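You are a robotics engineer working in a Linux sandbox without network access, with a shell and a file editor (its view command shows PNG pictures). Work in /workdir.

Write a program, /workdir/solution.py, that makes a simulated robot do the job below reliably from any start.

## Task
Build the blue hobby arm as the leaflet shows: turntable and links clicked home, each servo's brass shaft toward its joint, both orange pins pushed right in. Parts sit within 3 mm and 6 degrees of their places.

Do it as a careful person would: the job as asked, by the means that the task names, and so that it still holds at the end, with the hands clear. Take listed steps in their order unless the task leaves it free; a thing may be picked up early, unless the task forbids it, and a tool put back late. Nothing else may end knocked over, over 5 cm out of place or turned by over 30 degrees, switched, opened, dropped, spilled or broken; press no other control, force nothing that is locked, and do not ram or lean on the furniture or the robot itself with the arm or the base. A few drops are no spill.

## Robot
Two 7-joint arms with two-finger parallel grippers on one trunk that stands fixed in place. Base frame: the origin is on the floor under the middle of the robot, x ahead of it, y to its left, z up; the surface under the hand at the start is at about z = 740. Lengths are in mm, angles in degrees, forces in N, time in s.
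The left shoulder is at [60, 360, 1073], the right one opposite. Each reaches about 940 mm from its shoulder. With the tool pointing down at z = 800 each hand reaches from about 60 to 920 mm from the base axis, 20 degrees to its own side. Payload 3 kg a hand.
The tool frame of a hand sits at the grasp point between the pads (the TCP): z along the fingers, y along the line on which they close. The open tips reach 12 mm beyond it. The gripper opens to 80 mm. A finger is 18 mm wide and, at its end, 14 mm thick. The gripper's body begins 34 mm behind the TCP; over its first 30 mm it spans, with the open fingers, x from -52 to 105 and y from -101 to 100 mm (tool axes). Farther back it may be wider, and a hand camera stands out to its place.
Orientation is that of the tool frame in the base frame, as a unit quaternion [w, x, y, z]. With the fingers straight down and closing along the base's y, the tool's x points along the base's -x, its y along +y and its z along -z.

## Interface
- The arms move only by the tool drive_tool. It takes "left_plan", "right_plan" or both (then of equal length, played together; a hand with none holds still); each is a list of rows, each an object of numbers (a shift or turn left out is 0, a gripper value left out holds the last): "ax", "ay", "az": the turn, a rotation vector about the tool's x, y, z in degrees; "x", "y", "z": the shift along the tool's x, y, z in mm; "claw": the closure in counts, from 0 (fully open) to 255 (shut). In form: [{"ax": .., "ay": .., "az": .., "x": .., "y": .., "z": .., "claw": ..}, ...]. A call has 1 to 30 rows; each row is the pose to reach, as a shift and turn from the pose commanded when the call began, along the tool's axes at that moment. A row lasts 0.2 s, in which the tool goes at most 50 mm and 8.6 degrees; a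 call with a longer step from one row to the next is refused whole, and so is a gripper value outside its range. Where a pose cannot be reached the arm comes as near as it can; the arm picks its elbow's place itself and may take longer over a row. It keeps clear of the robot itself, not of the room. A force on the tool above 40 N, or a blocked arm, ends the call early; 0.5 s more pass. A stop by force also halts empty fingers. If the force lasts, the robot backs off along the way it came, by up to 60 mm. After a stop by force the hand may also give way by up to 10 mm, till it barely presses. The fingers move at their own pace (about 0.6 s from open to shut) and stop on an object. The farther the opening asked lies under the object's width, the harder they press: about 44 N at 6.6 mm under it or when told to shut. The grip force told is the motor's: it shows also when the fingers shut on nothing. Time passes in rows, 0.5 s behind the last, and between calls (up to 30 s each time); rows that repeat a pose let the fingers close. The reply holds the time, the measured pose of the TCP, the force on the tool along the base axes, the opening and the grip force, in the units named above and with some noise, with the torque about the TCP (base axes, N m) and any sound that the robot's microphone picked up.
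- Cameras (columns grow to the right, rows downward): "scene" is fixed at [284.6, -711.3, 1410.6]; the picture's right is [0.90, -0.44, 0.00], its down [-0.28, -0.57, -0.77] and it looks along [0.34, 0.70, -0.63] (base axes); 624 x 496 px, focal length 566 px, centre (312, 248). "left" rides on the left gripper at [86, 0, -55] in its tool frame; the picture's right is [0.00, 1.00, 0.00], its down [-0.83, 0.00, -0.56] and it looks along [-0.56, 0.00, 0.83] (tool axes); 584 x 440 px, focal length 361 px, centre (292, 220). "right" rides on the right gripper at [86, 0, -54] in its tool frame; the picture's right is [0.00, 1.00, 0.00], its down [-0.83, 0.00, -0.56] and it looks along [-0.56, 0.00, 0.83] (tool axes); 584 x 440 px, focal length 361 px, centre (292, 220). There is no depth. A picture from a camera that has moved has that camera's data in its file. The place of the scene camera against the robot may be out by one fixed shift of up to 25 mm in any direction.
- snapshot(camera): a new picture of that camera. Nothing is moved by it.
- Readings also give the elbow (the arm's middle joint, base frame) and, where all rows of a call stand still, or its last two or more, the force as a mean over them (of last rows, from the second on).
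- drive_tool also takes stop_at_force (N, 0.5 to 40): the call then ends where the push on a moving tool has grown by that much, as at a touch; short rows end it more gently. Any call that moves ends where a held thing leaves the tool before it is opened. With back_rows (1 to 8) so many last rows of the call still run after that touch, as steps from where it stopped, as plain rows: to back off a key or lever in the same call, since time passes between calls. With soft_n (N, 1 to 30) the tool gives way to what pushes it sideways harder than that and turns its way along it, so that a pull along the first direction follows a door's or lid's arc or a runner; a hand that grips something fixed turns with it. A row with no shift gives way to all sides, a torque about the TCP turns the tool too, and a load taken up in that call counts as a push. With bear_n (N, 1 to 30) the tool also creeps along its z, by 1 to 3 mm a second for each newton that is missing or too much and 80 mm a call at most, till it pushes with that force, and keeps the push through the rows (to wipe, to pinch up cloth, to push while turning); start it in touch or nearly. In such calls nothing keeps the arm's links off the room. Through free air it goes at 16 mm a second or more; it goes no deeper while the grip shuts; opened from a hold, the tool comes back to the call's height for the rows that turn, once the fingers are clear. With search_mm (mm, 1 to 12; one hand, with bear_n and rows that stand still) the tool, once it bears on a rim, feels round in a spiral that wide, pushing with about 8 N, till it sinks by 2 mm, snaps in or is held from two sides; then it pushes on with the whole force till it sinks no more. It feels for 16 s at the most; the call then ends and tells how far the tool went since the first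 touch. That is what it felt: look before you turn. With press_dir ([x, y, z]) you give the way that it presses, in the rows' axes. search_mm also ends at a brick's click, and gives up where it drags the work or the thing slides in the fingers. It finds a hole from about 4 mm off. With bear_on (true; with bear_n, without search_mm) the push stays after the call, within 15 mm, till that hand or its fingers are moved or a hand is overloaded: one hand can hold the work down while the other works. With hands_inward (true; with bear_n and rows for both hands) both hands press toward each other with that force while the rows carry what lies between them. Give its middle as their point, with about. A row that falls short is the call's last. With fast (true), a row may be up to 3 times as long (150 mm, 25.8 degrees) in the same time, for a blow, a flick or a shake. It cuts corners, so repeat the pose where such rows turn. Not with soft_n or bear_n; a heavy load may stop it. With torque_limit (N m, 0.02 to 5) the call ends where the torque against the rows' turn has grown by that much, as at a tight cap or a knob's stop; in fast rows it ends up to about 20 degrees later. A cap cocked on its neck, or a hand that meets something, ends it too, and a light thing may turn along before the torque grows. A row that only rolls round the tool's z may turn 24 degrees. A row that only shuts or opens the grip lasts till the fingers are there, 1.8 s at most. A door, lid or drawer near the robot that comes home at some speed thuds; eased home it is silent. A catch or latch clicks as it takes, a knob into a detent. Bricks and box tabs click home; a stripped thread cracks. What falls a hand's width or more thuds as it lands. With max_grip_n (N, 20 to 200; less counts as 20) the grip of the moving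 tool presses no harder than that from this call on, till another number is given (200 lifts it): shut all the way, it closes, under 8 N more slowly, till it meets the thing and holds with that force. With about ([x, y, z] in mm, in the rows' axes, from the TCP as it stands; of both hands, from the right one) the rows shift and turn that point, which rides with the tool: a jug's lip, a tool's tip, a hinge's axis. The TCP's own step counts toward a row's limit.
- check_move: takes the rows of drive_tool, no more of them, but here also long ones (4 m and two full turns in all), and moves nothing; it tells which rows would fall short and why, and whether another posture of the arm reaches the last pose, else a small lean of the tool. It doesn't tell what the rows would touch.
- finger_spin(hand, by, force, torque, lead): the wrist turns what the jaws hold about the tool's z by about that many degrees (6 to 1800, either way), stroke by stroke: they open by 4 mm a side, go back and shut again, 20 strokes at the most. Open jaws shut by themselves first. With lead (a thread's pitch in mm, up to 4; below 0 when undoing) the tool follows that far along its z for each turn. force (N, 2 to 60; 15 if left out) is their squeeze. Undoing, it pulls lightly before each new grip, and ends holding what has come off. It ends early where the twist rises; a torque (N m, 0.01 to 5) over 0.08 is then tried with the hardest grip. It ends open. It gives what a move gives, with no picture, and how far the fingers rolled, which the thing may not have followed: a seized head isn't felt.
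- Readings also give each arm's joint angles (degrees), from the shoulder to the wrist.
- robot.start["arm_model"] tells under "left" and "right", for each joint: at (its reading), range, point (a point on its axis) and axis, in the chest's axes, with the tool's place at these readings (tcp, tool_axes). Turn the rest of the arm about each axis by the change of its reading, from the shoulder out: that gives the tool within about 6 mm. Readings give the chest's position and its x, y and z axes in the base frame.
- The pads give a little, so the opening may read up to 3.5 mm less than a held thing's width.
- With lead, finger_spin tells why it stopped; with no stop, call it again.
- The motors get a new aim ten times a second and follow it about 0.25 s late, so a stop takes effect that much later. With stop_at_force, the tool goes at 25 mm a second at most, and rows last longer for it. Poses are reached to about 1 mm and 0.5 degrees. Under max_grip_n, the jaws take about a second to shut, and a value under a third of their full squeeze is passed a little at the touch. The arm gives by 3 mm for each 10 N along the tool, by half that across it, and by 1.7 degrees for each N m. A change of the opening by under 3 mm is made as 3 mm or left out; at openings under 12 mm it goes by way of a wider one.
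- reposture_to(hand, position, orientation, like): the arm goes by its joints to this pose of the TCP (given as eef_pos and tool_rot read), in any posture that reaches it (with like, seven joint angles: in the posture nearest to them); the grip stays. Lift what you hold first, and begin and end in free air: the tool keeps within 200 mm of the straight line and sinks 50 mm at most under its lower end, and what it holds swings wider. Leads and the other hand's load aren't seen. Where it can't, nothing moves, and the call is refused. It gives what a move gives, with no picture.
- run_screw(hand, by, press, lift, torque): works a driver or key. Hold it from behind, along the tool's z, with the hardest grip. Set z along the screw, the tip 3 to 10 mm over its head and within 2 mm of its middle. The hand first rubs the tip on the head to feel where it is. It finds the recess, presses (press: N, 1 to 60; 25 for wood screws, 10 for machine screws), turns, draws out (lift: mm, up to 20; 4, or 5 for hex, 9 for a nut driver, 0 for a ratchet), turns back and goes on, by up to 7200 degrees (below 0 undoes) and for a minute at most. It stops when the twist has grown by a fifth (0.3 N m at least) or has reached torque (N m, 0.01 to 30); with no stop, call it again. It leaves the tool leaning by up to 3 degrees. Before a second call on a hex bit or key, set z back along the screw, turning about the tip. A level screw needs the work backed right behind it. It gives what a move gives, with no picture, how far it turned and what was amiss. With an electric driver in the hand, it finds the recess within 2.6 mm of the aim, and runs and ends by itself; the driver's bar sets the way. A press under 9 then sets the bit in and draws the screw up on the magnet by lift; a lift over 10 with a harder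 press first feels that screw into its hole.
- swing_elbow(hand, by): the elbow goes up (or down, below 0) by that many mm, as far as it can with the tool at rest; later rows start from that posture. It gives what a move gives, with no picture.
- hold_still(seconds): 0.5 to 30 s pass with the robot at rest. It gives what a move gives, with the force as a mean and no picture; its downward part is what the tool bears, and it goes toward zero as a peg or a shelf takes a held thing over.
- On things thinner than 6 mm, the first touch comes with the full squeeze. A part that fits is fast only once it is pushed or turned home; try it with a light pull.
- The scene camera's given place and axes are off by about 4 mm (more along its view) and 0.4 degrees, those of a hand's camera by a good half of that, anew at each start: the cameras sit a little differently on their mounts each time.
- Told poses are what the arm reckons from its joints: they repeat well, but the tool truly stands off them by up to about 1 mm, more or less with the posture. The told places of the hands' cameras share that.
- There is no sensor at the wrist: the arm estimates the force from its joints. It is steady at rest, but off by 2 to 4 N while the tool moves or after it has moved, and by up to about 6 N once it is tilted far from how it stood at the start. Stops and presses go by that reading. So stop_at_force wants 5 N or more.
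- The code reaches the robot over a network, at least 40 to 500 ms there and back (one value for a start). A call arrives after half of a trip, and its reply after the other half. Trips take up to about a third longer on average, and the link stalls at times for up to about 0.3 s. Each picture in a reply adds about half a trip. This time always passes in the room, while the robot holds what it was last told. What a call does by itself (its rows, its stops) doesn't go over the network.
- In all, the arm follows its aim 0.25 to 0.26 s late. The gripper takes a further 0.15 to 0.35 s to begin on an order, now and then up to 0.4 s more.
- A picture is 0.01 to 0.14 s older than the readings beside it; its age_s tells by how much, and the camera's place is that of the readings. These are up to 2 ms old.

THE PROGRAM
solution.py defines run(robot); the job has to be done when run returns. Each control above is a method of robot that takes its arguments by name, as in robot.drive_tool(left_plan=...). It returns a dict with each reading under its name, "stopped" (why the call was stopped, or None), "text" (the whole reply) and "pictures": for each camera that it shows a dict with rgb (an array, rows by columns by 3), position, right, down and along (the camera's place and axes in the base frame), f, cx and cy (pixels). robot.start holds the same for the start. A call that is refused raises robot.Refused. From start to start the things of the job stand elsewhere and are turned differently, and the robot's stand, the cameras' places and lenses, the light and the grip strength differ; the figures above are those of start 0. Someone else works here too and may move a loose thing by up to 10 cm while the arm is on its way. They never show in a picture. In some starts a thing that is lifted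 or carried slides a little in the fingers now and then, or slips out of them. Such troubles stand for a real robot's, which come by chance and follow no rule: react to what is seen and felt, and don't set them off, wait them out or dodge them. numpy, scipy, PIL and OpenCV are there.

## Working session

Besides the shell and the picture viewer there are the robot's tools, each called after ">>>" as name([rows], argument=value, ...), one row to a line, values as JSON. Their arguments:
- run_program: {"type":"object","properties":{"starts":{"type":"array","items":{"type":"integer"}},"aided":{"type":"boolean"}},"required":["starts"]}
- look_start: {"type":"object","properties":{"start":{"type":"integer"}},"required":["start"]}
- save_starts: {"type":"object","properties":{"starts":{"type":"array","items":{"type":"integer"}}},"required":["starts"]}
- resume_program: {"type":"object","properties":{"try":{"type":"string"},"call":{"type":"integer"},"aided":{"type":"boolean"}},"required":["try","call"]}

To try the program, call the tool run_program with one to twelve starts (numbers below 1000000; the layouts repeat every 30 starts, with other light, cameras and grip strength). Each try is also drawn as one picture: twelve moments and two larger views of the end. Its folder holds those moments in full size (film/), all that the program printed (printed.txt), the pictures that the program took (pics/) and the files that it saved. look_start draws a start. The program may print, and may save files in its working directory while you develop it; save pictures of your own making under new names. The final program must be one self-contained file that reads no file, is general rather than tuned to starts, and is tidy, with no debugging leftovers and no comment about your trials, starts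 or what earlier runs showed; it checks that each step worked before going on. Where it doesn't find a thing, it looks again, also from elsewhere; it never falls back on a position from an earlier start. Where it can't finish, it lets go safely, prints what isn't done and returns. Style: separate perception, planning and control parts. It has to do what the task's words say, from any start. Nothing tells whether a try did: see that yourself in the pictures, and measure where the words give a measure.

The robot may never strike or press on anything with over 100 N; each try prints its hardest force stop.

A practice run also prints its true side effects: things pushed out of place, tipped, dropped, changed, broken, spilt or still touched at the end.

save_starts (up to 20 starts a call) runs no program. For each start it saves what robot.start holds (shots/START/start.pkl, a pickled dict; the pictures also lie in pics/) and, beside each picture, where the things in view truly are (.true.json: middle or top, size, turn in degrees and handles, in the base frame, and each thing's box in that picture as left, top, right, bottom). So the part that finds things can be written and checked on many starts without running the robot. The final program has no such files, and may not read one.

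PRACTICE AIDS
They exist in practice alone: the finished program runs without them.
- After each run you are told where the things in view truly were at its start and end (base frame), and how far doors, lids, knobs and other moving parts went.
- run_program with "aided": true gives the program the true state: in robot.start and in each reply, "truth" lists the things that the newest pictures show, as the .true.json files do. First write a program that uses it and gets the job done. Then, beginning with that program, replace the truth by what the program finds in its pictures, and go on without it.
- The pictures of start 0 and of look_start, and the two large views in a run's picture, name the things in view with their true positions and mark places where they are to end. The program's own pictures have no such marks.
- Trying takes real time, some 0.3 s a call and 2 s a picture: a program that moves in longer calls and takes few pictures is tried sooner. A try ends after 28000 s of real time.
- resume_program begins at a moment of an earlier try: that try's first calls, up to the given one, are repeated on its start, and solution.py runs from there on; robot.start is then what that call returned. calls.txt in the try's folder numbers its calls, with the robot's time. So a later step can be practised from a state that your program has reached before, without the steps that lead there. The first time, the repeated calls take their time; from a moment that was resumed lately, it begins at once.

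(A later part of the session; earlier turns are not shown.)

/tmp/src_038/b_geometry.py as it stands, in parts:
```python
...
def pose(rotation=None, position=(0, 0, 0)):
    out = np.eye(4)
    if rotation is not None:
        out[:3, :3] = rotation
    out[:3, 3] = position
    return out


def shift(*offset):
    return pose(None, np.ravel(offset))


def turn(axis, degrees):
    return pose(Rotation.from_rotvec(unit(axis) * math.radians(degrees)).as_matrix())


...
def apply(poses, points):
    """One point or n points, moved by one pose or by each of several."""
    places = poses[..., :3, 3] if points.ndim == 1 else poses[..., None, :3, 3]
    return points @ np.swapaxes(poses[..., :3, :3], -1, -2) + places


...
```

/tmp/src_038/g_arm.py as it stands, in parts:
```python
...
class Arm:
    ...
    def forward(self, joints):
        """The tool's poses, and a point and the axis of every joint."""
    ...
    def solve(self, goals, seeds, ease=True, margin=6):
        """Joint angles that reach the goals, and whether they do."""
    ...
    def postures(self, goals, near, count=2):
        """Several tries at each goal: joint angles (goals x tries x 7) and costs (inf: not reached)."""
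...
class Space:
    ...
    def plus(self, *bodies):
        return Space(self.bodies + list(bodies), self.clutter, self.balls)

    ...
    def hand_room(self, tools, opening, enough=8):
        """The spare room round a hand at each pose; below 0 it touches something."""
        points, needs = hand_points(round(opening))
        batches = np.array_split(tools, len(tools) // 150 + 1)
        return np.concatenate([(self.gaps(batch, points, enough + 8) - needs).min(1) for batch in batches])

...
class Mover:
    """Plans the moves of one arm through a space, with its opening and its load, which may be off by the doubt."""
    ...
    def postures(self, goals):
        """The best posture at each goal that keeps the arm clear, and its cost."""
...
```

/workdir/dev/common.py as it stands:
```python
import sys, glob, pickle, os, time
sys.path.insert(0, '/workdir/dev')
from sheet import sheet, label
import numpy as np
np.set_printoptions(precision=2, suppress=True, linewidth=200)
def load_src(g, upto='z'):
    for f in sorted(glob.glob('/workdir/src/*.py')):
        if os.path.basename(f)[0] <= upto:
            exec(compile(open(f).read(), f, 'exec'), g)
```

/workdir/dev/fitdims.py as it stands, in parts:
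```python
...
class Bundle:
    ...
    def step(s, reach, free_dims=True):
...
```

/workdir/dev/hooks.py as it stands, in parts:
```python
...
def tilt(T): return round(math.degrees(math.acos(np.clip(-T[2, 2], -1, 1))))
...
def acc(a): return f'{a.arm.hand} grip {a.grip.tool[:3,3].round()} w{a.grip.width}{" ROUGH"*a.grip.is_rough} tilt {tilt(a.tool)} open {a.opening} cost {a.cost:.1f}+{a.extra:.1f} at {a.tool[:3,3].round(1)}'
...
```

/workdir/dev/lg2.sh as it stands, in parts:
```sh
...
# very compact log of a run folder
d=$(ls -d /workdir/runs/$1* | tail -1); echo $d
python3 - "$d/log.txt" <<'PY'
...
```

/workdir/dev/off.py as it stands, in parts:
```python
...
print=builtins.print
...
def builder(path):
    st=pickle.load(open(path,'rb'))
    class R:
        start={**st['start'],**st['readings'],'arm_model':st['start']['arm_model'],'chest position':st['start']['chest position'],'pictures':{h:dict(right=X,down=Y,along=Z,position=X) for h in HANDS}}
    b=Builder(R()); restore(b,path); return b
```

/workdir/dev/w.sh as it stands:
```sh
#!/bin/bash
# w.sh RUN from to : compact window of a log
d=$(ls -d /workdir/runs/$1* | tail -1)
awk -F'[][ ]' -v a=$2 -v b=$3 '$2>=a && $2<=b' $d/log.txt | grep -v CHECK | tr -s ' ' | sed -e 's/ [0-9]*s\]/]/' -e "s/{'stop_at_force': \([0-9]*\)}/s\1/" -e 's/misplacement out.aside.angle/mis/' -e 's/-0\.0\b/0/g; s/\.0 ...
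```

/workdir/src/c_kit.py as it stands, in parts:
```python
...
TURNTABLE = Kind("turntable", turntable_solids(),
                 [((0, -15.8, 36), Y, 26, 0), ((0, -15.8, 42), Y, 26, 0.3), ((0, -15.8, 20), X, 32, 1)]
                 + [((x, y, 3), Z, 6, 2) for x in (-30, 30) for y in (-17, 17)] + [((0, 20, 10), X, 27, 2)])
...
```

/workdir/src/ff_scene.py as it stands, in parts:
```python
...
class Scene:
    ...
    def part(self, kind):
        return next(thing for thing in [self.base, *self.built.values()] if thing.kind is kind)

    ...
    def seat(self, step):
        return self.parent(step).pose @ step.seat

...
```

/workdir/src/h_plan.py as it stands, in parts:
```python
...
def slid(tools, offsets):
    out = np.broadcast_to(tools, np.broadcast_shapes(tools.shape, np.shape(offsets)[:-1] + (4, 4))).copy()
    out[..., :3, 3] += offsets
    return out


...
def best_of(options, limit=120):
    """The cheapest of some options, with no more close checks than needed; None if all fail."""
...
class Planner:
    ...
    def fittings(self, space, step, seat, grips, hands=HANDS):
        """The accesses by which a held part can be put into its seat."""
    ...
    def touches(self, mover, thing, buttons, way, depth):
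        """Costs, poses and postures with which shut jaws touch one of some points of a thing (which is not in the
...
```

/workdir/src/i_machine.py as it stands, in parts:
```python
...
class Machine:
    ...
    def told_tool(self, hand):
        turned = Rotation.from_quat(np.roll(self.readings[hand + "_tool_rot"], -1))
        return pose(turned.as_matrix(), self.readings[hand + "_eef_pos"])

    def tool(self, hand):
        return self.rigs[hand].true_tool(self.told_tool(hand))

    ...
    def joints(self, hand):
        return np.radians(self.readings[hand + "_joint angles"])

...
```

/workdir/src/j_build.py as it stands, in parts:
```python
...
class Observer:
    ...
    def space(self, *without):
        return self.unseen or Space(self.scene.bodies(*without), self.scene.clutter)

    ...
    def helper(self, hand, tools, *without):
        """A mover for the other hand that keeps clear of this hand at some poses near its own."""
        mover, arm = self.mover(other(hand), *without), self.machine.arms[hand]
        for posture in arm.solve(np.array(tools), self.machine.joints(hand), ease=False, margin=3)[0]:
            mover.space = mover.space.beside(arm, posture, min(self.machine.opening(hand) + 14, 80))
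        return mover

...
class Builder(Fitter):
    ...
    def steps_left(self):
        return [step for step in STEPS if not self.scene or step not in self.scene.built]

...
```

```bash
cd /workdir; dev/w.sh 039_start19 593 625; echo; python3 dev/creepstat.py 039 | tail -40; cat dev/creepstat.py
```

```text
[593] r s12 [436.4 -41.3 924.7] [1.5 -0.6 -1.8] w 24.4|[593] FIT forearm left grip [39. 0. 34.] w14 tilt 30 open 28 cost 2.5+0.3 at [604.2 48.3 900.1]|[600] anchor upper arm sup 0.59 [0.59] like 0.94 n 222 wob [0.4] [0.2 0 0.1 -0.2 0.3 0]|[600] in_jaws sup 0.69 [0.81 0.62] like 0.94 n 486 wob [0 0] [0.3 0.4 1 0.2 -0.4 -0.2]|[600] mis [57.64 1.41 0.46]|[600] goal [606. 49.7 900.9]|[600] poke right None|[601] l [605.6 49.4 956.2] [0.4 -0.7 0.7] w 13.4|[602] l [605.8 50.4 951.8] [-0.5 -1.3 0.2] w 13.4|[603] l [606.4 48.8 950.8] [-0.7 -0.2 0.2] w 13.4|[604] l [605.4 49.2 949.7] [-0.4 -0.7 0] w 13.4|[605] l [605.7 50.1 948.5] [0.5 -0.6 0.5] w 13.4|[606] l [606.2 49.7 947.2] [-0.5 -0.7 0.8] w 13.4|[607] l [606.3 49.9 946.2] [-0.4 -0.2 0.3] w 13.4|[608] l [606 48.7 944.9] [-0.7 0.8 0.8] w 13.4|[609] l [605.7 49.4 944.1] [-1.3 0.5 1.7] w 13.4|[610] l [605.4 49.5 943.6] [-1.8 0 1.6] w 13.4|[611] l [605.3 49.8 941.1] [-0.7 -0.1 0.3] w 13.4|[612] l [605.5 49.1 940.6] [-2.5 -0.3 1.2] w 13.4|[613] l [605.8 49.4 939.7] [-4.5 0.9 1.8] w 13.4|[614] l [606.8 50.2 937.5] [0.5 -0.3 -0.2] w 13.4 heard: pop|[615] l [605.5 49.5 936.4] [-0.6 0.1 1] w 13.4|[616] l [605.4 49.5 935.3] [0.4 0.6 -0.3] w 13.4|[617] l [606 49.4 934] [-0.3 -0.1 0] w 13.4|[618] l [605.9 49.6 932.9] [-0.5 -1.1 0.2] w 13.4|[619] l [605.9 49.3 931.9] [-1.3 -1.8 0.5] w 13.4|[620] l [605.9 49.3 930.8] [0.2 -1 0.5] w 13.4|[621] l [605.9 49.8 929.3] [-0.1 0.2 0.6] w 13.4|[622] l [605.8 49.7 928.4] [-1 -0.2 0.2] w 13.4|[623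] l [605.8 49.7 927.3] [-1.1 -0.7 -0.5] w 13.4|[624] l [605.7 49.6 926] [-0.8 -0.7 -0.3] w 13.4|[625] l [605.4 49.7 925.2] [-0.3 -0.4 0] w 13.4

base motor      n8 rms offs [0.57, 0.56, 0.5, 0.51, 0.44, 0.42, 0.42, 0.39] freeF lat 2.4 ax 1.9 end off [0.4 0.1 0.6 0.2 0.6 0.1 0.5 0.8] maxF [2.3 1.5 2.4 2.6 2.2 1.3 1.8 1.7]
ring bearing    n8 rms offs [0.7, 0.48, 0.43, 0.5, 0.56, 0.4, 0.38, 0.47] freeF lat 2.1 ax 1.5 end off [0.3 0.3 0.4 0.2 0.3 0.2 0.4 0.1] maxF [2.  1.6 2.1 1.2 2.1 1.8 1.1 2.7]
turntable       n8 rms offs [0.87, 0.41, 0.46, 0.43, 0.5, 0.44, 0.51, 0.46] freeF lat 3.0 ax 4.3 end off [0.2 0.4 0.4 0.4 0.2 0.  0.5 0.1] maxF [1.4 2.3 3.7 3.5 1.5 1.4 2.2 1.9]
large servo     n8 rms offs [0.75, 0.51, 0.48, 0.44, 0.49, 0.41, 0.32, 0.39] freeF lat 2.8 ax 1.7 end off [0.1 0.1 0.4 0.2 0.2 0.3 0.4 0.1] maxF [1.8 2.  2.8 3.3 1.7 1.1 1.1 2.8]
upper arm       n8 rms offs [0.71, 0.42, 0.41, 0.49, 0.35, 0.37, 0.57, 0.63] freeF lat 3.6 ax 2.0 end off [0.3 0.2 0.1 0.3 0.2 0.2 0.1 0.3] maxF [2.  1.1 4.1 3.1 3.6 2.3 4.3 3.9]
joint pin       n16 rms offs [0.7, 0.68, 0.6, 0.53, 0.4, 0.47, 0.47, 0.54] freeF lat 3.3 ax 2.1 end off [0.4 0.3 0.  0.4 0.3 0.1 0.3 0.2 0.4 0.5 0.2 0.3 0.1 0.1 0.  0.2] maxF [3.4 2.6 1.7 2.1 3.  3.6 3.3 2.7 2.1 3.7 2.6 2.8 2.8 2.8 2.4 1.8]
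forearm         n8 rms offs [0.76, 0.54, 0.69, 0.47, 0.53, 0.41, 0.41, 0.48] freeF lat 2.2 ax 2.1 end off [0.1 0.  0.2 0.2 0.1 0.2 0.5 0.1] maxF [2.6 2.  3.  4.6 1.8 3.7 4.  2.9]
small servo     n7 rms offs [0.52, 0.55, 0.53, 0.51, 0.44, 0.48, 0.46, 0.39] freeF lat 3.1 ax 1.6 end off [0.4 0.5 0.3 0.7 0.2 0.3 0.5] maxF [1.7 1.5 2.4 1.1 4.3 2.5 3.6]
gripper palm    n7 rms offs [0.81, 0.58, 0.57, 0.49, 0.46, 0.41, 0.46, 0.37] freeF lat 3.1 ax 2.2 end off [0.2 0.2 0.5 0.1 0.7 0.5 0.2] maxF [2.3 3.3 1.8 2.4 3.1 5.  1.6]
gripper finger  n14 rms offs [0.58, 0.44, 0.63, 0.48, 0.43, 0.5, 0.43, 0.43] freeF lat 3.2 ax 2.6 end off [0.5 0.3 0.1 0.7 0.4 0.3 0.1 0.5 0.2 0.1 0.6 0.3 0.4 0.1] maxF [2.1 1.1 2.3 1.8 3.2 2.3 1.5 0.8 3.1 2.9 3.  3.6 1.1 1.5]
import sys,re,glob,numpy as np
np.set_printoptions(precision=1,suppress=True,linewidth=220)
rows=[]
for d in sorted(glob.glob('runs/'+sys.argv[1]+'*')):
    L=open(d+'/log.txt').read().split('\n'); i=0
    while i<len(L):
        m=re.search(r'\] FIT (.*?) (left|right) grip',L[i])
        if m: name,h=m[1],m[2][0]
        m=re.search(r'\] goal \[(.*?)\]',L[i])
        if m:
            g=np.array(m[1].split(),float); P=[];F=[]
            while i<len(L) and 'CREEP' not in L[i]:
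                k=re.search(r'drive (\w) \{\} \[(.*?)\] F \[(.*?)\]',L[i])
                if k and k[1]==h: P.append(np.array(k[2].split(','),float)-g); F.append(np.array(k[3].split(','),float))
                i+=1
            P=np.array(P);F=np.array(F)
            if len(P)>8:
                ax=0 if 'pin' in name else 2; lat=[a for a in range(3) if a!=ax]
                o=np.linalg.norm(P[:,lat],axis=1); f=np.linalg.norm((F-F[1])[:,lat],axis=1); fa=np.abs(F-F[1])[:,ax]
                rows.append((name,d[-7:],h,o[:8],f[2:7].max(),fa[2:7].max(),o[-1],f.max()))
        i+=1
for n in dict.fromkeys(r[0] for r in rows):
    R=[r for r in rows if r[0]==n]
    print(f'{n:15s} n{len(R)} rms offs',np.sqrt(np.mean([r[3]**2 for r in R],0)).round(2).tolist(),'freeF lat',np.array([r[4] for r in R]).max().round(1),'ax',np.array([r[5] for r in R]).max().round(1),'end off',np.array([r[6] for r in R]),'maxF',np.array([r[7] for r in R]))
```

```bash
cd /workdir; cat dev/off.py; ls runs/039_start19/cp* | tr '\n' ' '; sed -n 100,150p src/c_kit.py; grep -c "poke right None\|poke left None" runs/039*/log.txt; grep -h "poke" runs/039*/log.txt | awk '{print $4, $5}' | sort | uniq -c | sort -rn | head -20
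```

```text
"""Offline builder restored from a checkpoint."""
from common import *
load_src(globals())
_cwd=os.getcwd(); os.makedirs('/tmp/off',exist_ok=True); os.chdir('/tmp/off')
exec(open('/workdir/dev/hooks.py').read()); os.chdir(_cwd)
print=builtins.print
def log(*a): builtins.print(*a)
def builder(path):
    st=pickle.load(open(path,'rb'))
    class R:
        start={**st['start'],**st['readings'],'arm_model':st['start']['arm_model'],'chest position':st['start']['chest position'],'pictures':{h:dict(right=X,down=Y,along=Z,position=X) for h in HANDS}}
    b=Builder(R()); restore(b,path); return b
runs/039_start19/cp064.pkl runs/039_start19/cp080.pkl runs/039_start19/cp1002.pkl runs/039_start19/cp101.pkl runs/039_start19/cp1016.pkl runs/039_start19/cp1031.pkl runs/039_start19/cp1070.pkl runs/039_start19/cp119.pkl runs/039_start19/cp133.pkl runs/039_start19/cp164.pkl runs/039_start19/cp178.pkl runs/039_start19/cp179.pkl runs/039_start19/cp180.pkl runs/039_start19/cp188.pkl runs/039_start19/cp193.pkl runs/039_start19/cp199.pkl runs/039_start19/cp212.pkl runs/039_start19/cp238.pkl runs/039_start19/cp249.pkl runs/039_start19/cp301.pkl runs/039_start19/cp313.pkl runs/039_start19/cp351.pkl runs/039_start19/cp362.pkl runs/039_start19/cp377.pkl runs/039_start19/cp473.pkl runs/039_start19/cp493.pkl runs/039_start19/cp565.pkl runs/039_start19/cp578.pkl runs/039_start19/cp593.pkl runs/039_start19/cp747.pkl runs/039_start19/cp763.pkl runs/039_start19/cp840.pkl runs/039_start19/cp853.pkl runs/039_start19/cp892.pkl runs/039_start19/cp905.pkl runs/039_start19/cp952.pkl runs/039_start19/cp967.pkl     @property
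    def centre(self):
        return apply(self.pose, self.kind.shape.centre)

    @property
    def probes(self):
        return apply(self.pose, self.kind.probes)


def base_solids():
    solids = rod(45.9, 0, 4.2, BLUE, sides=32) + tube(14.6, 17.4, 4, 10.9, BLUE)
    post = box((23.05, 33.3), 11.8, (4, 19.9), BLUE) + box((29.7, 33.3), 11.8, (19.9, 23.8), BLUE)
    for angle in (45, 135, 225, 315):
        solids += placed(turn(Z, angle), post)
    for x in (-39, 39):
        solids += placed(shift(x, 0, 0), rod(3.8, 4, 6.8, METAL, sides=8))
    return solids


def clevis(floor):
    """Two cheeks with the socket for a link's tenon between them."""
    solids = []
    for side in (-1, 1):
        solids += cheek(31.7, floor, floor + 30, (side * 7.47, side * 12.88), BLUE, OTHER)
        solids += box((side * 10.47, side * 15.85), 14.94, (floor, floor + 17.85), BLUE)
    return solids


def tenon():
    body, hole = cheek(19.85, 0.6, 30, (-6.9, 6.9), BLUE, OTHER)
    return [body, hole]


def slotted(length, slot, width):
    """A beam along z with a slot through it."""
    solids = box(width, 13.8, (0, slot[0]), BLUE)
    for side in (-1, 1):
        solids += box((side * 2.28, side * width / 2), 13.8, slot, BLUE)
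    return solids + (box(width, 13.8, (slot[1], length), BLUE) if length > slot[1] else [])


def turntable_solids():
    return (rod(41.8, 0.2, 5.8, BLUE, sides=32) + placed(shift(0, -15.82, 0), clevis(5.9))
            + walls(26.8, (-3, 38.25), 21.05, (0.38, 35.4), (5.8, 14.75), BLUE))


def upper_arm_solids():
    head = (box(31.7, 25.76, (79.05, 88), BLUE) + clevis(88) + box(18.6, (12.88, 42.8), (95.1, 98), BLUE)
            + walls(18.6, (12.88, 42.8), 13.05, (16.03, 39.98), (98, 106.85), BLUE))
    beam = placed(shift(3.1, 0, 40) @ turn(Y, 27.85), slotted(50, (11.9, 50), 16.65))
    return tenon() + beam + placed(shift(28, 0, 0), head)
runs/039_start0/log.txt:2
runs/039_start12/log.txt:2
runs/039_start15/log.txt:2
runs/039_start19/log.txt:2
runs/039_start20/log.txt:2
runs/039_start21/log.txt:0
runs/039_start3/log.txt:1
runs/039_start9/log.txt:2
     48 left (60,
     11 left (0,
      9 right (0,
      7 right (15,
      7 left None
      6 right None
      6 right (90,
      3 right (75,
      2 right (83,
      1 right (98,
      1 right (64,
      1 left (75,
      1 left (65,
      1 left (30,
```

```bash
cd /workdir; for d in runs/039_start*; do echo -n "$d: "; grep -h "FIT \|PRESS \|poke" $d/log.txt | sed -e 's/^\[\([0-9]*\) [0-9]*s\] /\1 /' | awk '/FIT|PRESS/{last=$1" "$2" "$3" "$4" "$5} /None/{printf "%s <%s None>; ", last, $3}'; echo; done
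```

```text
runs/039_start0: 563 FIT forearm left grip <right None>; 761 FIT small servo right <left None>; 
runs/039_start12: 538 FIT forearm left grip <right None>; 741 FIT small servo right <left None>; 
runs/039_start15: 577 FIT forearm left grip <right None>; 775 FIT small servo right <left None>; 
runs/039_start19: 593 FIT forearm left grip <right None>; 853 FIT small servo right <left None>; 
runs/039_start20: 548 FIT forearm left grip <right None>; 749 FIT small servo right <left None>; 
runs/039_start21: 
runs/039_start3: 785 FIT small servo right <left None>; 
runs/039_start9: 520 FIT forearm left grip <right None>; 718 FIT small servo right <left None>; 
```

```bash
cd /workdir/dev; export OMP_NUM_THREADS=1 OPENBLAS_NUM_THREADS=1; cat > holds.py <<'E'
from off import *
import sys
log=lambda *a:None
for path in sys.argv[1:]:
    b=builder('/workdir/runs/'+path); step=b.steps_left[0]; hand=b.holder
    f=best_of(b.planner.fittings(b.space(),step,b.scene.seat(step),[b.grip],[hand]))
    print(path,step.kind.name,acc(f), f.tool[:3,2].round(2))
    m=b.machine; arm=m.arms[hand]
    def put(h,joints):
        T=m.arms[h].forward(joints)[0][0]
        m.readings[h+'_joint angles']=np.degrees(joints).tolist(); m.readings[h+'_eef_pos']=T[:3,3].tolist(); m.readings[h+'_tool_rot']=np.roll(Rotation.from_matrix(T[:3,:3]).as_quat(),1).tolist()
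    put(hand,arm.solve(slid(f.tool,f.lift)[None],f.joints,ease=False,margin=3)[0][0])
    tt=b.scene.part(TURNTABLE); tools=[f.tool,slid(f.tool,f.retreat)]
    mv=b.helper(hand,tools,tt)
    spots=[(r*math.cos(a),r*math.sin(a),5.8) for r in (29,35) for a in np.radians(range(0,360,30))]+[(0,22,45.7),(0,30,45.7)]
    for s in spots:
        t=b.planner.touches(mv,tt,np.array([s]),-Z,0)
        if t: print('  ',np.round(s).tolist(),len(t),'cost %.1f'%t[0][0],'tilt',tilt(t[0][1]),t[0][1][:3,2].round(2))
E
python3 holds.py 039_start19/cp593.pkl 039_start19/cp853.pkl 2>&1 | tail -40 & python3 holds.py 039_start0/cp563.pkl 039_start0/cp761.pkl > /tmp/h2.txt 2>&1; wait; cat /tmp/h2.txt
```

```text
039_start19/cp593.pkl forearm left grip [39. -0. 34.] w14 tilt 30 open 28 cost 2.5+0.3 at [604.2  48.3 900.1] [ 0.   -0.5  -0.87]
039_start19/cp853.pkl small servo right grip [-0.  1. 23.] w12 tilt 0 open 26 cost 0.3+0.8 at [633.1  87.3 899.3] [ 0.  0. -1.]
   [-35.0, 0.0, 6.0] 1 cost 3.7 tilt 75 [ 0.84 -0.48 -0.26]
   [-30.0, -18.0, 6.0] 2 cost 2.4 tilt 75 [ 0.48 -0.84 -0.26]
039_start0/cp563.pkl forearm left grip [39. -0. 34.] w14 tilt 20 open 28 cost 2.2+0.2 at [654.4 -52.  900.4] [-0.   -0.34 -0.94]
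039_start0/cp761.pkl small servo right grip [-0.  1. 23.] w12 tilt 0 open 26 cost 0.3+0.8 at [683.1 -12.4 899.3] [ 0.  0. -1.]
   [-35.0, 0.0, 6.0] 1 cost 2.4 tilt 45 [ 0.35 -0.61 -0.71]
   [-30.0, -18.0, 6.0] 1 cost 2.5 tilt 75 [ 0.48 -0.84 -0.26]
```

```bash
cd /workdir; cat src/g_arm.py
```

```text
# ============================================================== PLANNING

HANDS = ("left", "right")
SIDE = {"left": 1, "right": -1}
DOWNWARD = np.diag([-1.0, 1.0, -1.0])


def other(hand):
    return "left" if hand == "right" else "right"


class Arm:
    """The kinematics of one arm. Joint angles are in radians."""

    BALL_RADII = np.array([95, 85, 75, 75, 75, 70, 65, 65, 65, 62, 55, 55, 52], float)

    def __init__(self, start, hand):
        model, chest = start["arm_model"][hand], np.array(start["chest position"])
        self.hand = hand
        self.home = np.radians(model["at"])
        self.low, self.high = np.radians(model["range"]).T
        self.high[5] = min(self.high[5], math.radians(140))
        self.points, self.axes = np.array(model["point"]) + chest, unit(model["axis"])
        self.tool = pose(Rotation.from_matrix(np.array(model["tool_axes"]).T).as_matrix(), model["tcp"] + chest)
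        self.skews = np.cross(np.eye(3), self.axes[:, None])
        self.samples, self.sample_tools = self.sample_postures()
        self.index = cKDTree(self.features(self.sample_tools))

    def forward(self, joints):
        """The tool's poses, and a point and the axis of every joint."""
        turns = np.atleast_2d(joints) - self.home
        count = len(turns)
        spin, place = np.broadcast_to(np.eye(3), (count, 3, 3)), np.zeros((count, 3))
        points, axes = np.empty((count, 7, 3)), np.empty((count, 7, 3))
        for i, skew in enumerate(self.skews):
            points[:, i], axes[:, i] = spin @ self.points[i] + place, spin @ self.axes[i]
            angle = turns[:, i, None, None]
            spin = spin @ (np.eye(3) + np.sin(angle) * skew + (1 - np.cos(angle)) * (skew @ skew))
            place = points[:, i] - spin @ self.points[i]
        moves = np.tile(np.eye(4), (count, 1, 1))
        moves[:, :3, :3], moves[:, :3, 3] = spin, place
        return moves @ self.tool, points, axes

    def balls(self, joints):
        """The centres of balls that cover the links up to the wrist."""
        tools, points, axes = self.forward(joints)
        shoulder, upper, elbow, wrist = points[:, 0], points[:, 2], points[:, 3], points[:, 5]
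        centres = [shoulder - 170 * Z, shoulder]
        centres += [shoulder + share * (upper - shoulder) for share in (0.4, 0.8)]
        centres += [elbow + share * (wrist - elbow) for share in (0, 0.2, 0.4, 0.6, 0.8, 1)]
        centres += [wrist + side * axes[:, 5] for side in (-65, 65)]
        return np.stack(centres + [(wrist + tools[:, :3, 3] - 207 * tools[:, :3, 2]) / 2], 1)

    def sample_postures(self):
        """Postures with the elbow up and the hand over the table, as seeds for solve."""
        reach = np.radians([[-95, -60, -75, 30, -150, -25, 0], [95, 85, 75, 165, 150, 130, 0]])
        joints = np.random.default_rng(0).uniform(*reach, (60000, 7))
        tools = self.forward(joints)[0]
        inside = ((tools[:, :3, 3] > (200, -700, TABLE - 40)) & (tools[:, :3, 3] < (1000, 700, TABLE + 520))).all(1)
        keep = inside & (tools[:, 2, 2] < 0.6)
        return joints[keep], tools[keep]

    @staticmethod
    def features(tools):
        return np.hstack([tools[:, :3, 3] / 250, tools[:, :3, 2]])

    def strain(self, joints):
        """How awkward postures are: near a limit, stretched out or with the elbow swung out."""
        share = (2 * joints - self.low - self.high) / (self.high - self.low)
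        stretch = np.maximum(math.radians(60) - joints[..., 3], 0)
        return 1.5 * (share ** 8).sum(-1) + 0.3 * joints[..., 2] ** 2 + 0.08 * joints[..., 4] ** 2 + 3 * stretch ** 2

    def solve(self, goals, seeds, ease=True, margin=6):
        """Joint angles that reach the goals, and whether they do."""
        joints = np.broadcast_to(seeds, (len(goals), 7)).copy()
        low, high = self.low + math.radians(margin), self.high - math.radians(margin)
        for rounds_left in range(26 if ease else 12, -1, -1):
            tools, points, axes = self.forward(joints)
            spin = Rotation.from_matrix(goals[:, :3, :3] @ np.swapaxes(tools[:, :3, :3], 1, 2)).as_rotvec()
            error = np.hstack([(goals[:, :3, 3] - tools[:, :3, 3]) / 300, spin])
            size = np.linalg.norm(error, axis=1)
            if not rounds_left:
                return joints, size < 0.003
            error *= np.minimum(1, 0.5 / (size + 1e-9))[:, None]
            rates = np.concatenate([np.cross(axes, tools[:, None, :3, 3] - points) / 300, axes], 2)
            pull = np.zeros_like(joints)
            if ease and rounds_left > 5:
                pull = -0.5 * ((2 * joints - low - high) / (high - low)) ** 7 - joints * (0, 0, 0.12, 0, 0.03, 0, 0)
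            jacobian = np.swapaxes(rates, 1, 2)
            wanted = error[..., None] - jacobian @ pull[..., None]
            step = pull + (rates @ np.linalg.solve(jacobian @ rates + 3e-4 * np.eye(6), wanted))[..., 0]
            joints = np.clip(joints + step, low, high)

    def postures(self, goals, near, count=2):
        """Several tries at each goal: joint angles (goals x tries x 7) and costs (inf: not reached)."""
        nearest = self.index.query(self.features(goals), count)[1]
        seeds, tools = self.samples[nearest], self.sample_tools[nearest]
        wanted = np.swapaxes(tools[..., :3, :2], -1, -2) @ goals[:, None, :3, :1]
        roll = np.arctan2(wanted[..., 1, 0], wanted[..., 0, 0]) * np.sign(self.axes[6] @ self.tool[:3, 2])
        middle = (self.low[6] + self.high[6]) / 2
        seeds[..., 6] = (roll - middle + np.pi) % (2 * np.pi) + middle - np.pi
        seeds = np.concatenate([seeds, np.tile(near, (len(goals), 1, 1))], 1)
        joints, reached = self.solve(np.repeat(goals, count + 1, 0), seeds.reshape(-1, 7))
        cost = np.where(reached, self.strain(joints) + 0.04 * np.abs(joints - near).sum(1), np.inf)
        return joints.reshape(len(goals), -1, 7), cost.reshape(len(goals), -1)


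class Space:
    """All that a hand has to keep clear of: the table, shaped things, clutter and balls."""

    def __init__(self, bodies, clutter=None, balls=()):
        self.bodies, self.clutter, self.balls = bodies, clutter, balls

    def plus(self, *bodies):
        return Space(self.bodies + list(bodies), self.clutter, self.balls)

    def beside(self, arm, joints, opening):
        """This space with an arm standing in it."""
        tool, balls = arm.forward(joints)[0][0], zip(arm.balls(joints)[0], Arm.BALL_RADII)
        return Space(self.bodies + [(hand_shape(round(opening)), tool)], self.clutter, [*self.balls, *balls])

    def gaps(self, frames, points, limit):
        """How far the points, carried by each of the frames, are from anything."""
        middle = (points.min(0) + points.max(0)) / 2
        reach = np.linalg.norm(points - middle, axis=1).max() + limit
        centres = apply(frames, middle[None])[:, 0]
        placed_points = apply(frames.astype(np.float32), points)
        gaps = np.minimum(placed_points[..., 2] - TABLE, limit)
        if self.clutter:
            gaps = np.minimum(gaps, self.clutter.gap(placed_points))
        for shape, where in self.bodies:
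            local = apply(inverse(where), centres)
            near = np.linalg.norm(local - np.clip(local, shape.low, shape.high), axis=1) < reach
            if near.any():
                local = apply((inverse(where) @ frames[near]).astype(np.float32), points)
                gaps[near] = np.minimum(gaps[near], shape.gap(local, limit))
        for centre, radius in self.balls:
            near = np.linalg.norm(centres - centre, axis=1) < reach + radius
            gaps[near] = np.minimum(gaps[near], np.linalg.norm(placed_points[near] - centre, axis=2) - radius)
        return gaps

    def hidden(self, eye, points):
        """Which of the points the eye cannot see."""
        hidden, ways = np.zeros(len(points), bool), unit(points - eye)
        for shape, where in self.bodies:
            if np.linalg.norm(np.cross(apply(where, shape.centre) - eye, ways), axis=1).min() < shape.radius:
                hidden |= shape.hits(apply(inverse(where), eye), apply(inverse(where), points))[0] < 1
        return hidden

    def hand_room(self, tools, opening, enough=8):
        """The spare room round a hand at each pose; below 0 it touches something."""
        points, needs = hand_points(round(opening))
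        batches = np.array_split(tools, len(tools) // 150 + 1)
        return np.concatenate([(self.gaps(batch, points, enough + 8) - needs).min(1) for batch in batches])

    def part_room(self, poses, kind, enough=8):
        points = np.vstack([kind.skin[0][::3], kind.shape.creases[0][::3]]).astype(np.float32)
        return self.gaps(poses, points, enough).min(1)

    def arm_room(self, arm, joints):
        centres = arm.balls(joints)[:, 4:].reshape(-1, 3).astype(np.float32)
        gaps = self.gaps(np.eye(4)[None], centres, 110)[0].reshape(-1, len(Arm.BALL_RADII) - 4)
        return (gaps - Arm.BALL_RADII[4:]).min(1) - 10


class Mover:
    """Plans the moves of one arm through a space, with its opening and its load, which may be off by the doubt."""

    def __init__(self, arm, space, joints, opening, load=None, doubt=0):
        self.arm, self.space, self.joints, self.opening = arm, space, joints, opening
        self.load, self.doubt = load, doubt

    def room(self, tools, enough=14):
        room = self.space.hand_room(tools, self.opening, enough)
        if self.load:
            round_load = self.space.part_room(tools @ self.load.pose, self.load.kind, enough + self.doubt)
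            room = np.minimum(room, round_load - self.doubt)
        return room

    def postures(self, goals):
        """The best posture at each goal that keeps the arm clear, and its cost."""
        joints, costs = self.arm.postures(goals, self.joints)
        reached = np.isfinite(costs)
        if reached.any():
            costs[reached] += np.where(self.space.arm_room(self.arm, joints[reached]) < 0, np.inf, 0)
        best = np.arange(len(goals)), costs.argmin(1)
        return joints[best], costs[best]

    def is_free(self, start, end, margin):
        """Whether the joints can turn straight from one posture to another with a margin. Close to its
        ends, the way needs no more room than they have."""
        length = np.abs(end - start) @ (700, 700, 550, 550, 330, 300, 130)
        shares = np.linspace(0, 1, int(length / (10 + margin)) + 3)
        joints = start + (end - start) * shares[:, None]
        room = np.minimum(self.room(self.arm.forward(joints)[0]), self.space.arm_room(self.arm, joints) + 10)
        allowed = np.minimum(room[0] + 0.05 * length * shares, room[-1] + 0.05 * length * (1 - shares)) - 0.5
        return bool((room >= np.minimum(allowed, margin)).all())

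    def by_ways(self, joints, extra):
        """Postures near one with the hand raised or drawn back, or shifted by some extra offsets."""
        tool = self.arm.forward(joints)[0][0]
        back = unit(self.arm.points[0] - tool[:3, 3]) * (1, 1, 0)
        offsets = [70 * Z, 150 * Z, 240 * Z + 60 * back, 100 * Z + 140 * back, 40 * Z - 80 * tool[:3, 2],
                   280 * Z + 200 * back, *extra]
        goals = np.array([shift(offset) @ tool for offset in offsets])
        found, reached = self.arm.solve(goals, joints, margin=2)
        return [*found[reached], np.concatenate([self.arm.home[:4], joints[4:]]),
                np.concatenate([self.arm.home[:6], joints[6:]])]

    def path(self, goal, margin=12, extra=()):
        """Postures that lead to the goal through free air, or None."""
        if self.is_free(self.joints, goal, margin):
            return [goal]
        vias = np.array(self.by_ways(self.joints, extra) + self.by_ways(goal, extra) + [self.arm.home])
        clear = (self.room(self.arm.forward(vias)[0]) > margin) & (self.space.arm_room(self.arm, vias) > margin - 10)
        nodes = np.vstack([self.joints, goal, vias[clear]])
        lengths = np.abs(nodes[:, None] - nodes) @ (2, 2, 1, 1.5, 0.5, 0.5, 0.3) + 0.5
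        lengths[0, 1] = lengths[1, 0] = np.inf
        checked = set()
        for _ in range(150):
            before = dijkstra(lengths, indices=0, return_predecessors=True)[1]
            if before[1] < 0:
                break
            route = [1]
            while route[0]:
                route.insert(0, before[route[0]])
            for a, b in sorted(zip(route, route[1:]), key=min):
                if (a, b) not in checked and not self.is_free(nodes[a], nodes[b], margin):
                    lengths[a, b] = lengths[b, a] = np.inf
                    break
                checked.add((a, b))
            else:
                return list(nodes[route[1:]])
        return None

    def tight_path(self, goal):
        """Like path, but with less room to spare and more ways tried."""
        mover = Mover(self.arm, self.space, self.joints, self.opening, self.load, self.doubt / 4)
        return mover.path(goal, 5, np.vstack([50 * sphere(18)[:12], 130 * sphere(18)[:11]]))

    def stages(self, start, end):
        """The way between two postures, cut so that the tool goes nearly straight in each stage."""
        track = self.arm.forward(np.linspace(start, end, 17))[0][:, :3, 3]
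        aside = np.linalg.norm(track - np.linspace(track[0], track[-1], 17), axis=1).max()
        if aside < 110 and track[:, 2].min() > min(track[0, 2], track[-1, 2]) - 30:
            return [end]
        middle = (start + end) / 2
        return self.stages(start, middle) + self.stages(middle, end)
```

```bash
cd /workdir/dev; export OMP_NUM_THREADS=1 OPENBLAS_NUM_THREADS=1; cat > holds2.py <<'E'
from off import *
import sys
log=lambda *a:None
for path in sys.argv[1:]:
    b=builder('/workdir/runs/'+path); step=b.steps_left[0]; hand=b.holder
    f=best_of(b.planner.fittings(b.space(),step,b.scene.seat(step),[b.grip],[hand]))
    print(path,step.kind.name,acc(f), f.tool[:3,2].round(2), 'x',f.tool[:3,0].round(2))
    m=b.machine; arm=m.arms[hand]
    def put(h,joints):
        T=m.arms[h].forward(joints)[0][0]
        m.readings[h+'_joint angles']=np.degrees(joints).tolist(); m.readings[h+'_eef_pos']=T[:3,3].tolist(); m.readings[h+'_tool_rot']=np.roll(Rotation.from_matrix(T[:3,:3]).as_quat(),1).tolist()
    put(hand,arm.solve(slid(f.tool,f.lift)[None],f.joints,ease=False,margin=3)[0][0])
    tt=b.scene.part(TURNTABLE); tools=[f.tool,slid(f.tool,f.retreat)]
    mover=b.helper(hand,tools,tt); way=-Z; depth=0
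    spots=[(r*math.cos(a),r*math.sin(a),5.8) for r in (30,37) for a in np.radians(range(0,360,30))]+[(0,22,45.7),(0,30,45.7)]
    for s in spots:
        axes = Rotation.align_vectors([way], [Z])[0].as_matrix()
        aims = list(product(apply(tt.pose, np.array([s])), range(0, 360, 15), range(-75, 76, 15)))
        T = np.array([pose(axes, point) @ turn(Z, heading) @ turn(Y, t) @ shift(8.8 * np.sign(t), 0, -11.7) for point, heading, t in aims])
        space, with_thing = mover.space, mover.space.plus(tt.body)
        room = np.min([space.hand_room(slid(T, (depth + 1) * way), 0)] + [with_thing.hand_room(slid(T, -back * way), 0) for back in (8, 18, 30)], 0)
        room2 = np.min([space.hand_room(slid(T, (depth + 1) * way), 0)] + [with_thing.hand_room(slid(T, -back * way), 0) for back in (6,)]+[with_thing.hand_room(slid(T, -6*way-back*T[:,:3,2]), 0) for back in (12,25,40)], 0)
        out=[]
        for r in (room,room2):
            ok=T[r>0]; n=0;c=np.inf; d=None
            if len(ok):
                j,st=Mover(mover.arm, space, mover.arm.home, 0).postures(ok); n=np.isfinite(st).sum(); c=st.min(); d=ok[st.argmin()][:3,2].round(2)
            out+=[len(ok),int(n),round(float(c),1),d]
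        if out[0] or out[4]: print('  ',np.round(s).tolist(),out)
E
python3 holds2.py 039_start19/cp593.pkl 039_start19/cp853.pkl 2>&1 | tail -40 & python3 holds2.py 039_start0/cp563.pkl  > /tmp/h2.txt 2>&1; wait; cat /tmp/h2.txt
```

```text
039_start19/cp593.pkl forearm left grip [39. -0. 34.] w14 tilt 30 open 28 cost 2.5+0.3 at [604.2  48.3 900.1] [ 0.   -0.5  -0.87] x [ 0.   -0.87  0.5 ]
   [-26.0, 15.0, 6.0] [11, 0, inf, array([ 0.  , -0.71, -0.71]), 12, 0, inf, array([ 0.  , -0.71, -0.71])]
   [-30.0, 0.0, 6.0] [15, 0, inf, array([ 0.  , -0.71, -0.71]), 16, 0, inf, array([ 0.  , -0.71, -0.71])]
   [-26.0, -15.0, 6.0] [4, 0, inf, array([ 0.25, -0.93, -0.26]), 4, 0, inf, array([ 0.25, -0.93, -0.26])]
   [32.0, 18.0, 6.0] [0, 0, inf, None, 1, 1, 0.4, array([-0.48,  0.84, -0.26])]
   [-18.0, 32.0, 6.0] [2, 0, inf, array([ 0.  , -0.97, -0.26]), 2, 0, inf, array([ 0.  , -0.97, -0.26])]
   [-32.0, 18.0, 6.0] [24, 0, inf, array([ 0.35, -0.61, -0.71]), 26, 0, inf, array([ 0.35, -0.61, -0.71])]
   [-37.0, 0.0, 6.0] [27, 1, 0.5, array([ 0.84, -0.48, -0.26]), 30, 1, 0.5, array([ 0.84, -0.48, -0.26])]
   [-32.0, -19.0, 6.0] [13, 3, 0.5, array([ 0.84, -0.48, -0.26]), 19, 3, 0.5, array([ 0.84, -0.48, -0.26])]
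039_start19/cp853.pkl small servo right grip [-0.  1. 23.] w12 tilt 0 open 26 cost 0.3+0.8 at [633.1  87.3 899.3] [ 0.  0. -1.] x [-1.   -0.01 -0.  ]
   [-26.0, 15.0, 6.0] [0, 0, inf, None, 7, 6, 0.3, array([-0.25, -0.93, -0.26])]
   [-30.0, 0.0, 6.0] [0, 0, inf, None, 9, 6, 0.3, array([-0.48, -0.84, -0.26])]
   [-26.0, -15.0, 6.0] [0, 0, inf, None, 3, 3, 0.3, array([-0.25, -0.93, -0.26])]
   [-18.0, 32.0, 6.0] [0, 0, inf, None, 2, 2, 0.3, array([-0.25, -0.93, -0.26])]
   [-32.0, 18.0, 6.0] [2, 0, inf, array([-0.5 , -0.5 , -0.71]), 13, 7, 0.3, array([-0.25, -0.93, -0.26])]
   [-37.0, 0.0, 6.0] [3, 3, 1.1, array([ 0.68, -0.68, -0.26]), 16, 11, 0.3, array([-0.48, -0.84, -0.26])]
   [-32.0, -19.0, 6.0] [4, 3, 0.7, array([ 0.48, -0.84, -0.26]), 11, 7, 0.3, array([-0.48, -0.84, -0.26])]
   [32.0, -19.0, 6.0] [1, 1, 0.4, array([ 0.68,  0.68, -0.26]), 1, 1, 0.4, array([ 0.68,  0.68, -0.26])]
039_start0/cp563.pkl forearm left grip [39. -0. 34.] w14 tilt 20 open 28 cost 2.2+0.2 at [654.4 -52.  900.4] [-0.   -0.34 -0.94] x [-0.    0.94 -0.34]
   [-26.0, 15.0, 6.0] [3, 0, inf, array([-0.25, -0.93, -0.26]), 5, 0, inf, array([ 0.  , -0.71, -0.71])]
   [-30.0, 0.0, 6.0] [2, 0, inf, array([-0.68, -0.68, -0.26]), 9, 0, inf, array([ 0.  , -0.71, -0.71])]
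   [-26.0, -15.0, 6.0] [0, 0, inf, None, 3, 0, inf, array([ 0.25, -0.93, -0.26])]
   [32.0, 18.0, 6.0] [0, 0, inf, None, 1, 1, 0.6, array([-0.48,  0.84, -0.26])]
   [-18.0, 32.0, 6.0] [2, 0, inf, array([ 0.  , -0.97, -0.26]), 2, 0, inf, array([ 0.  , -0.97, -0.26])]
   [-32.0, 18.0, 6.0] [10, 0, inf, array([-0.35, -0.61, -0.71]), 15, 0, inf, array([ 0.35, -0.61, -0.71])]
   [-37.0, 0.0, 6.0] [6, 0, inf, array([-0.35, -0.61, -0.71]), 14, 1, 0.5, array([ 0.68, -0.68, -0.26])]
   [-32.0, -19.0, 6.0] [1, 1, 0.5, array([ 0.93, -0.25, -0.26]), 10, 4, 0.4, array([ 0.84, -0.48, -0.26])]
```

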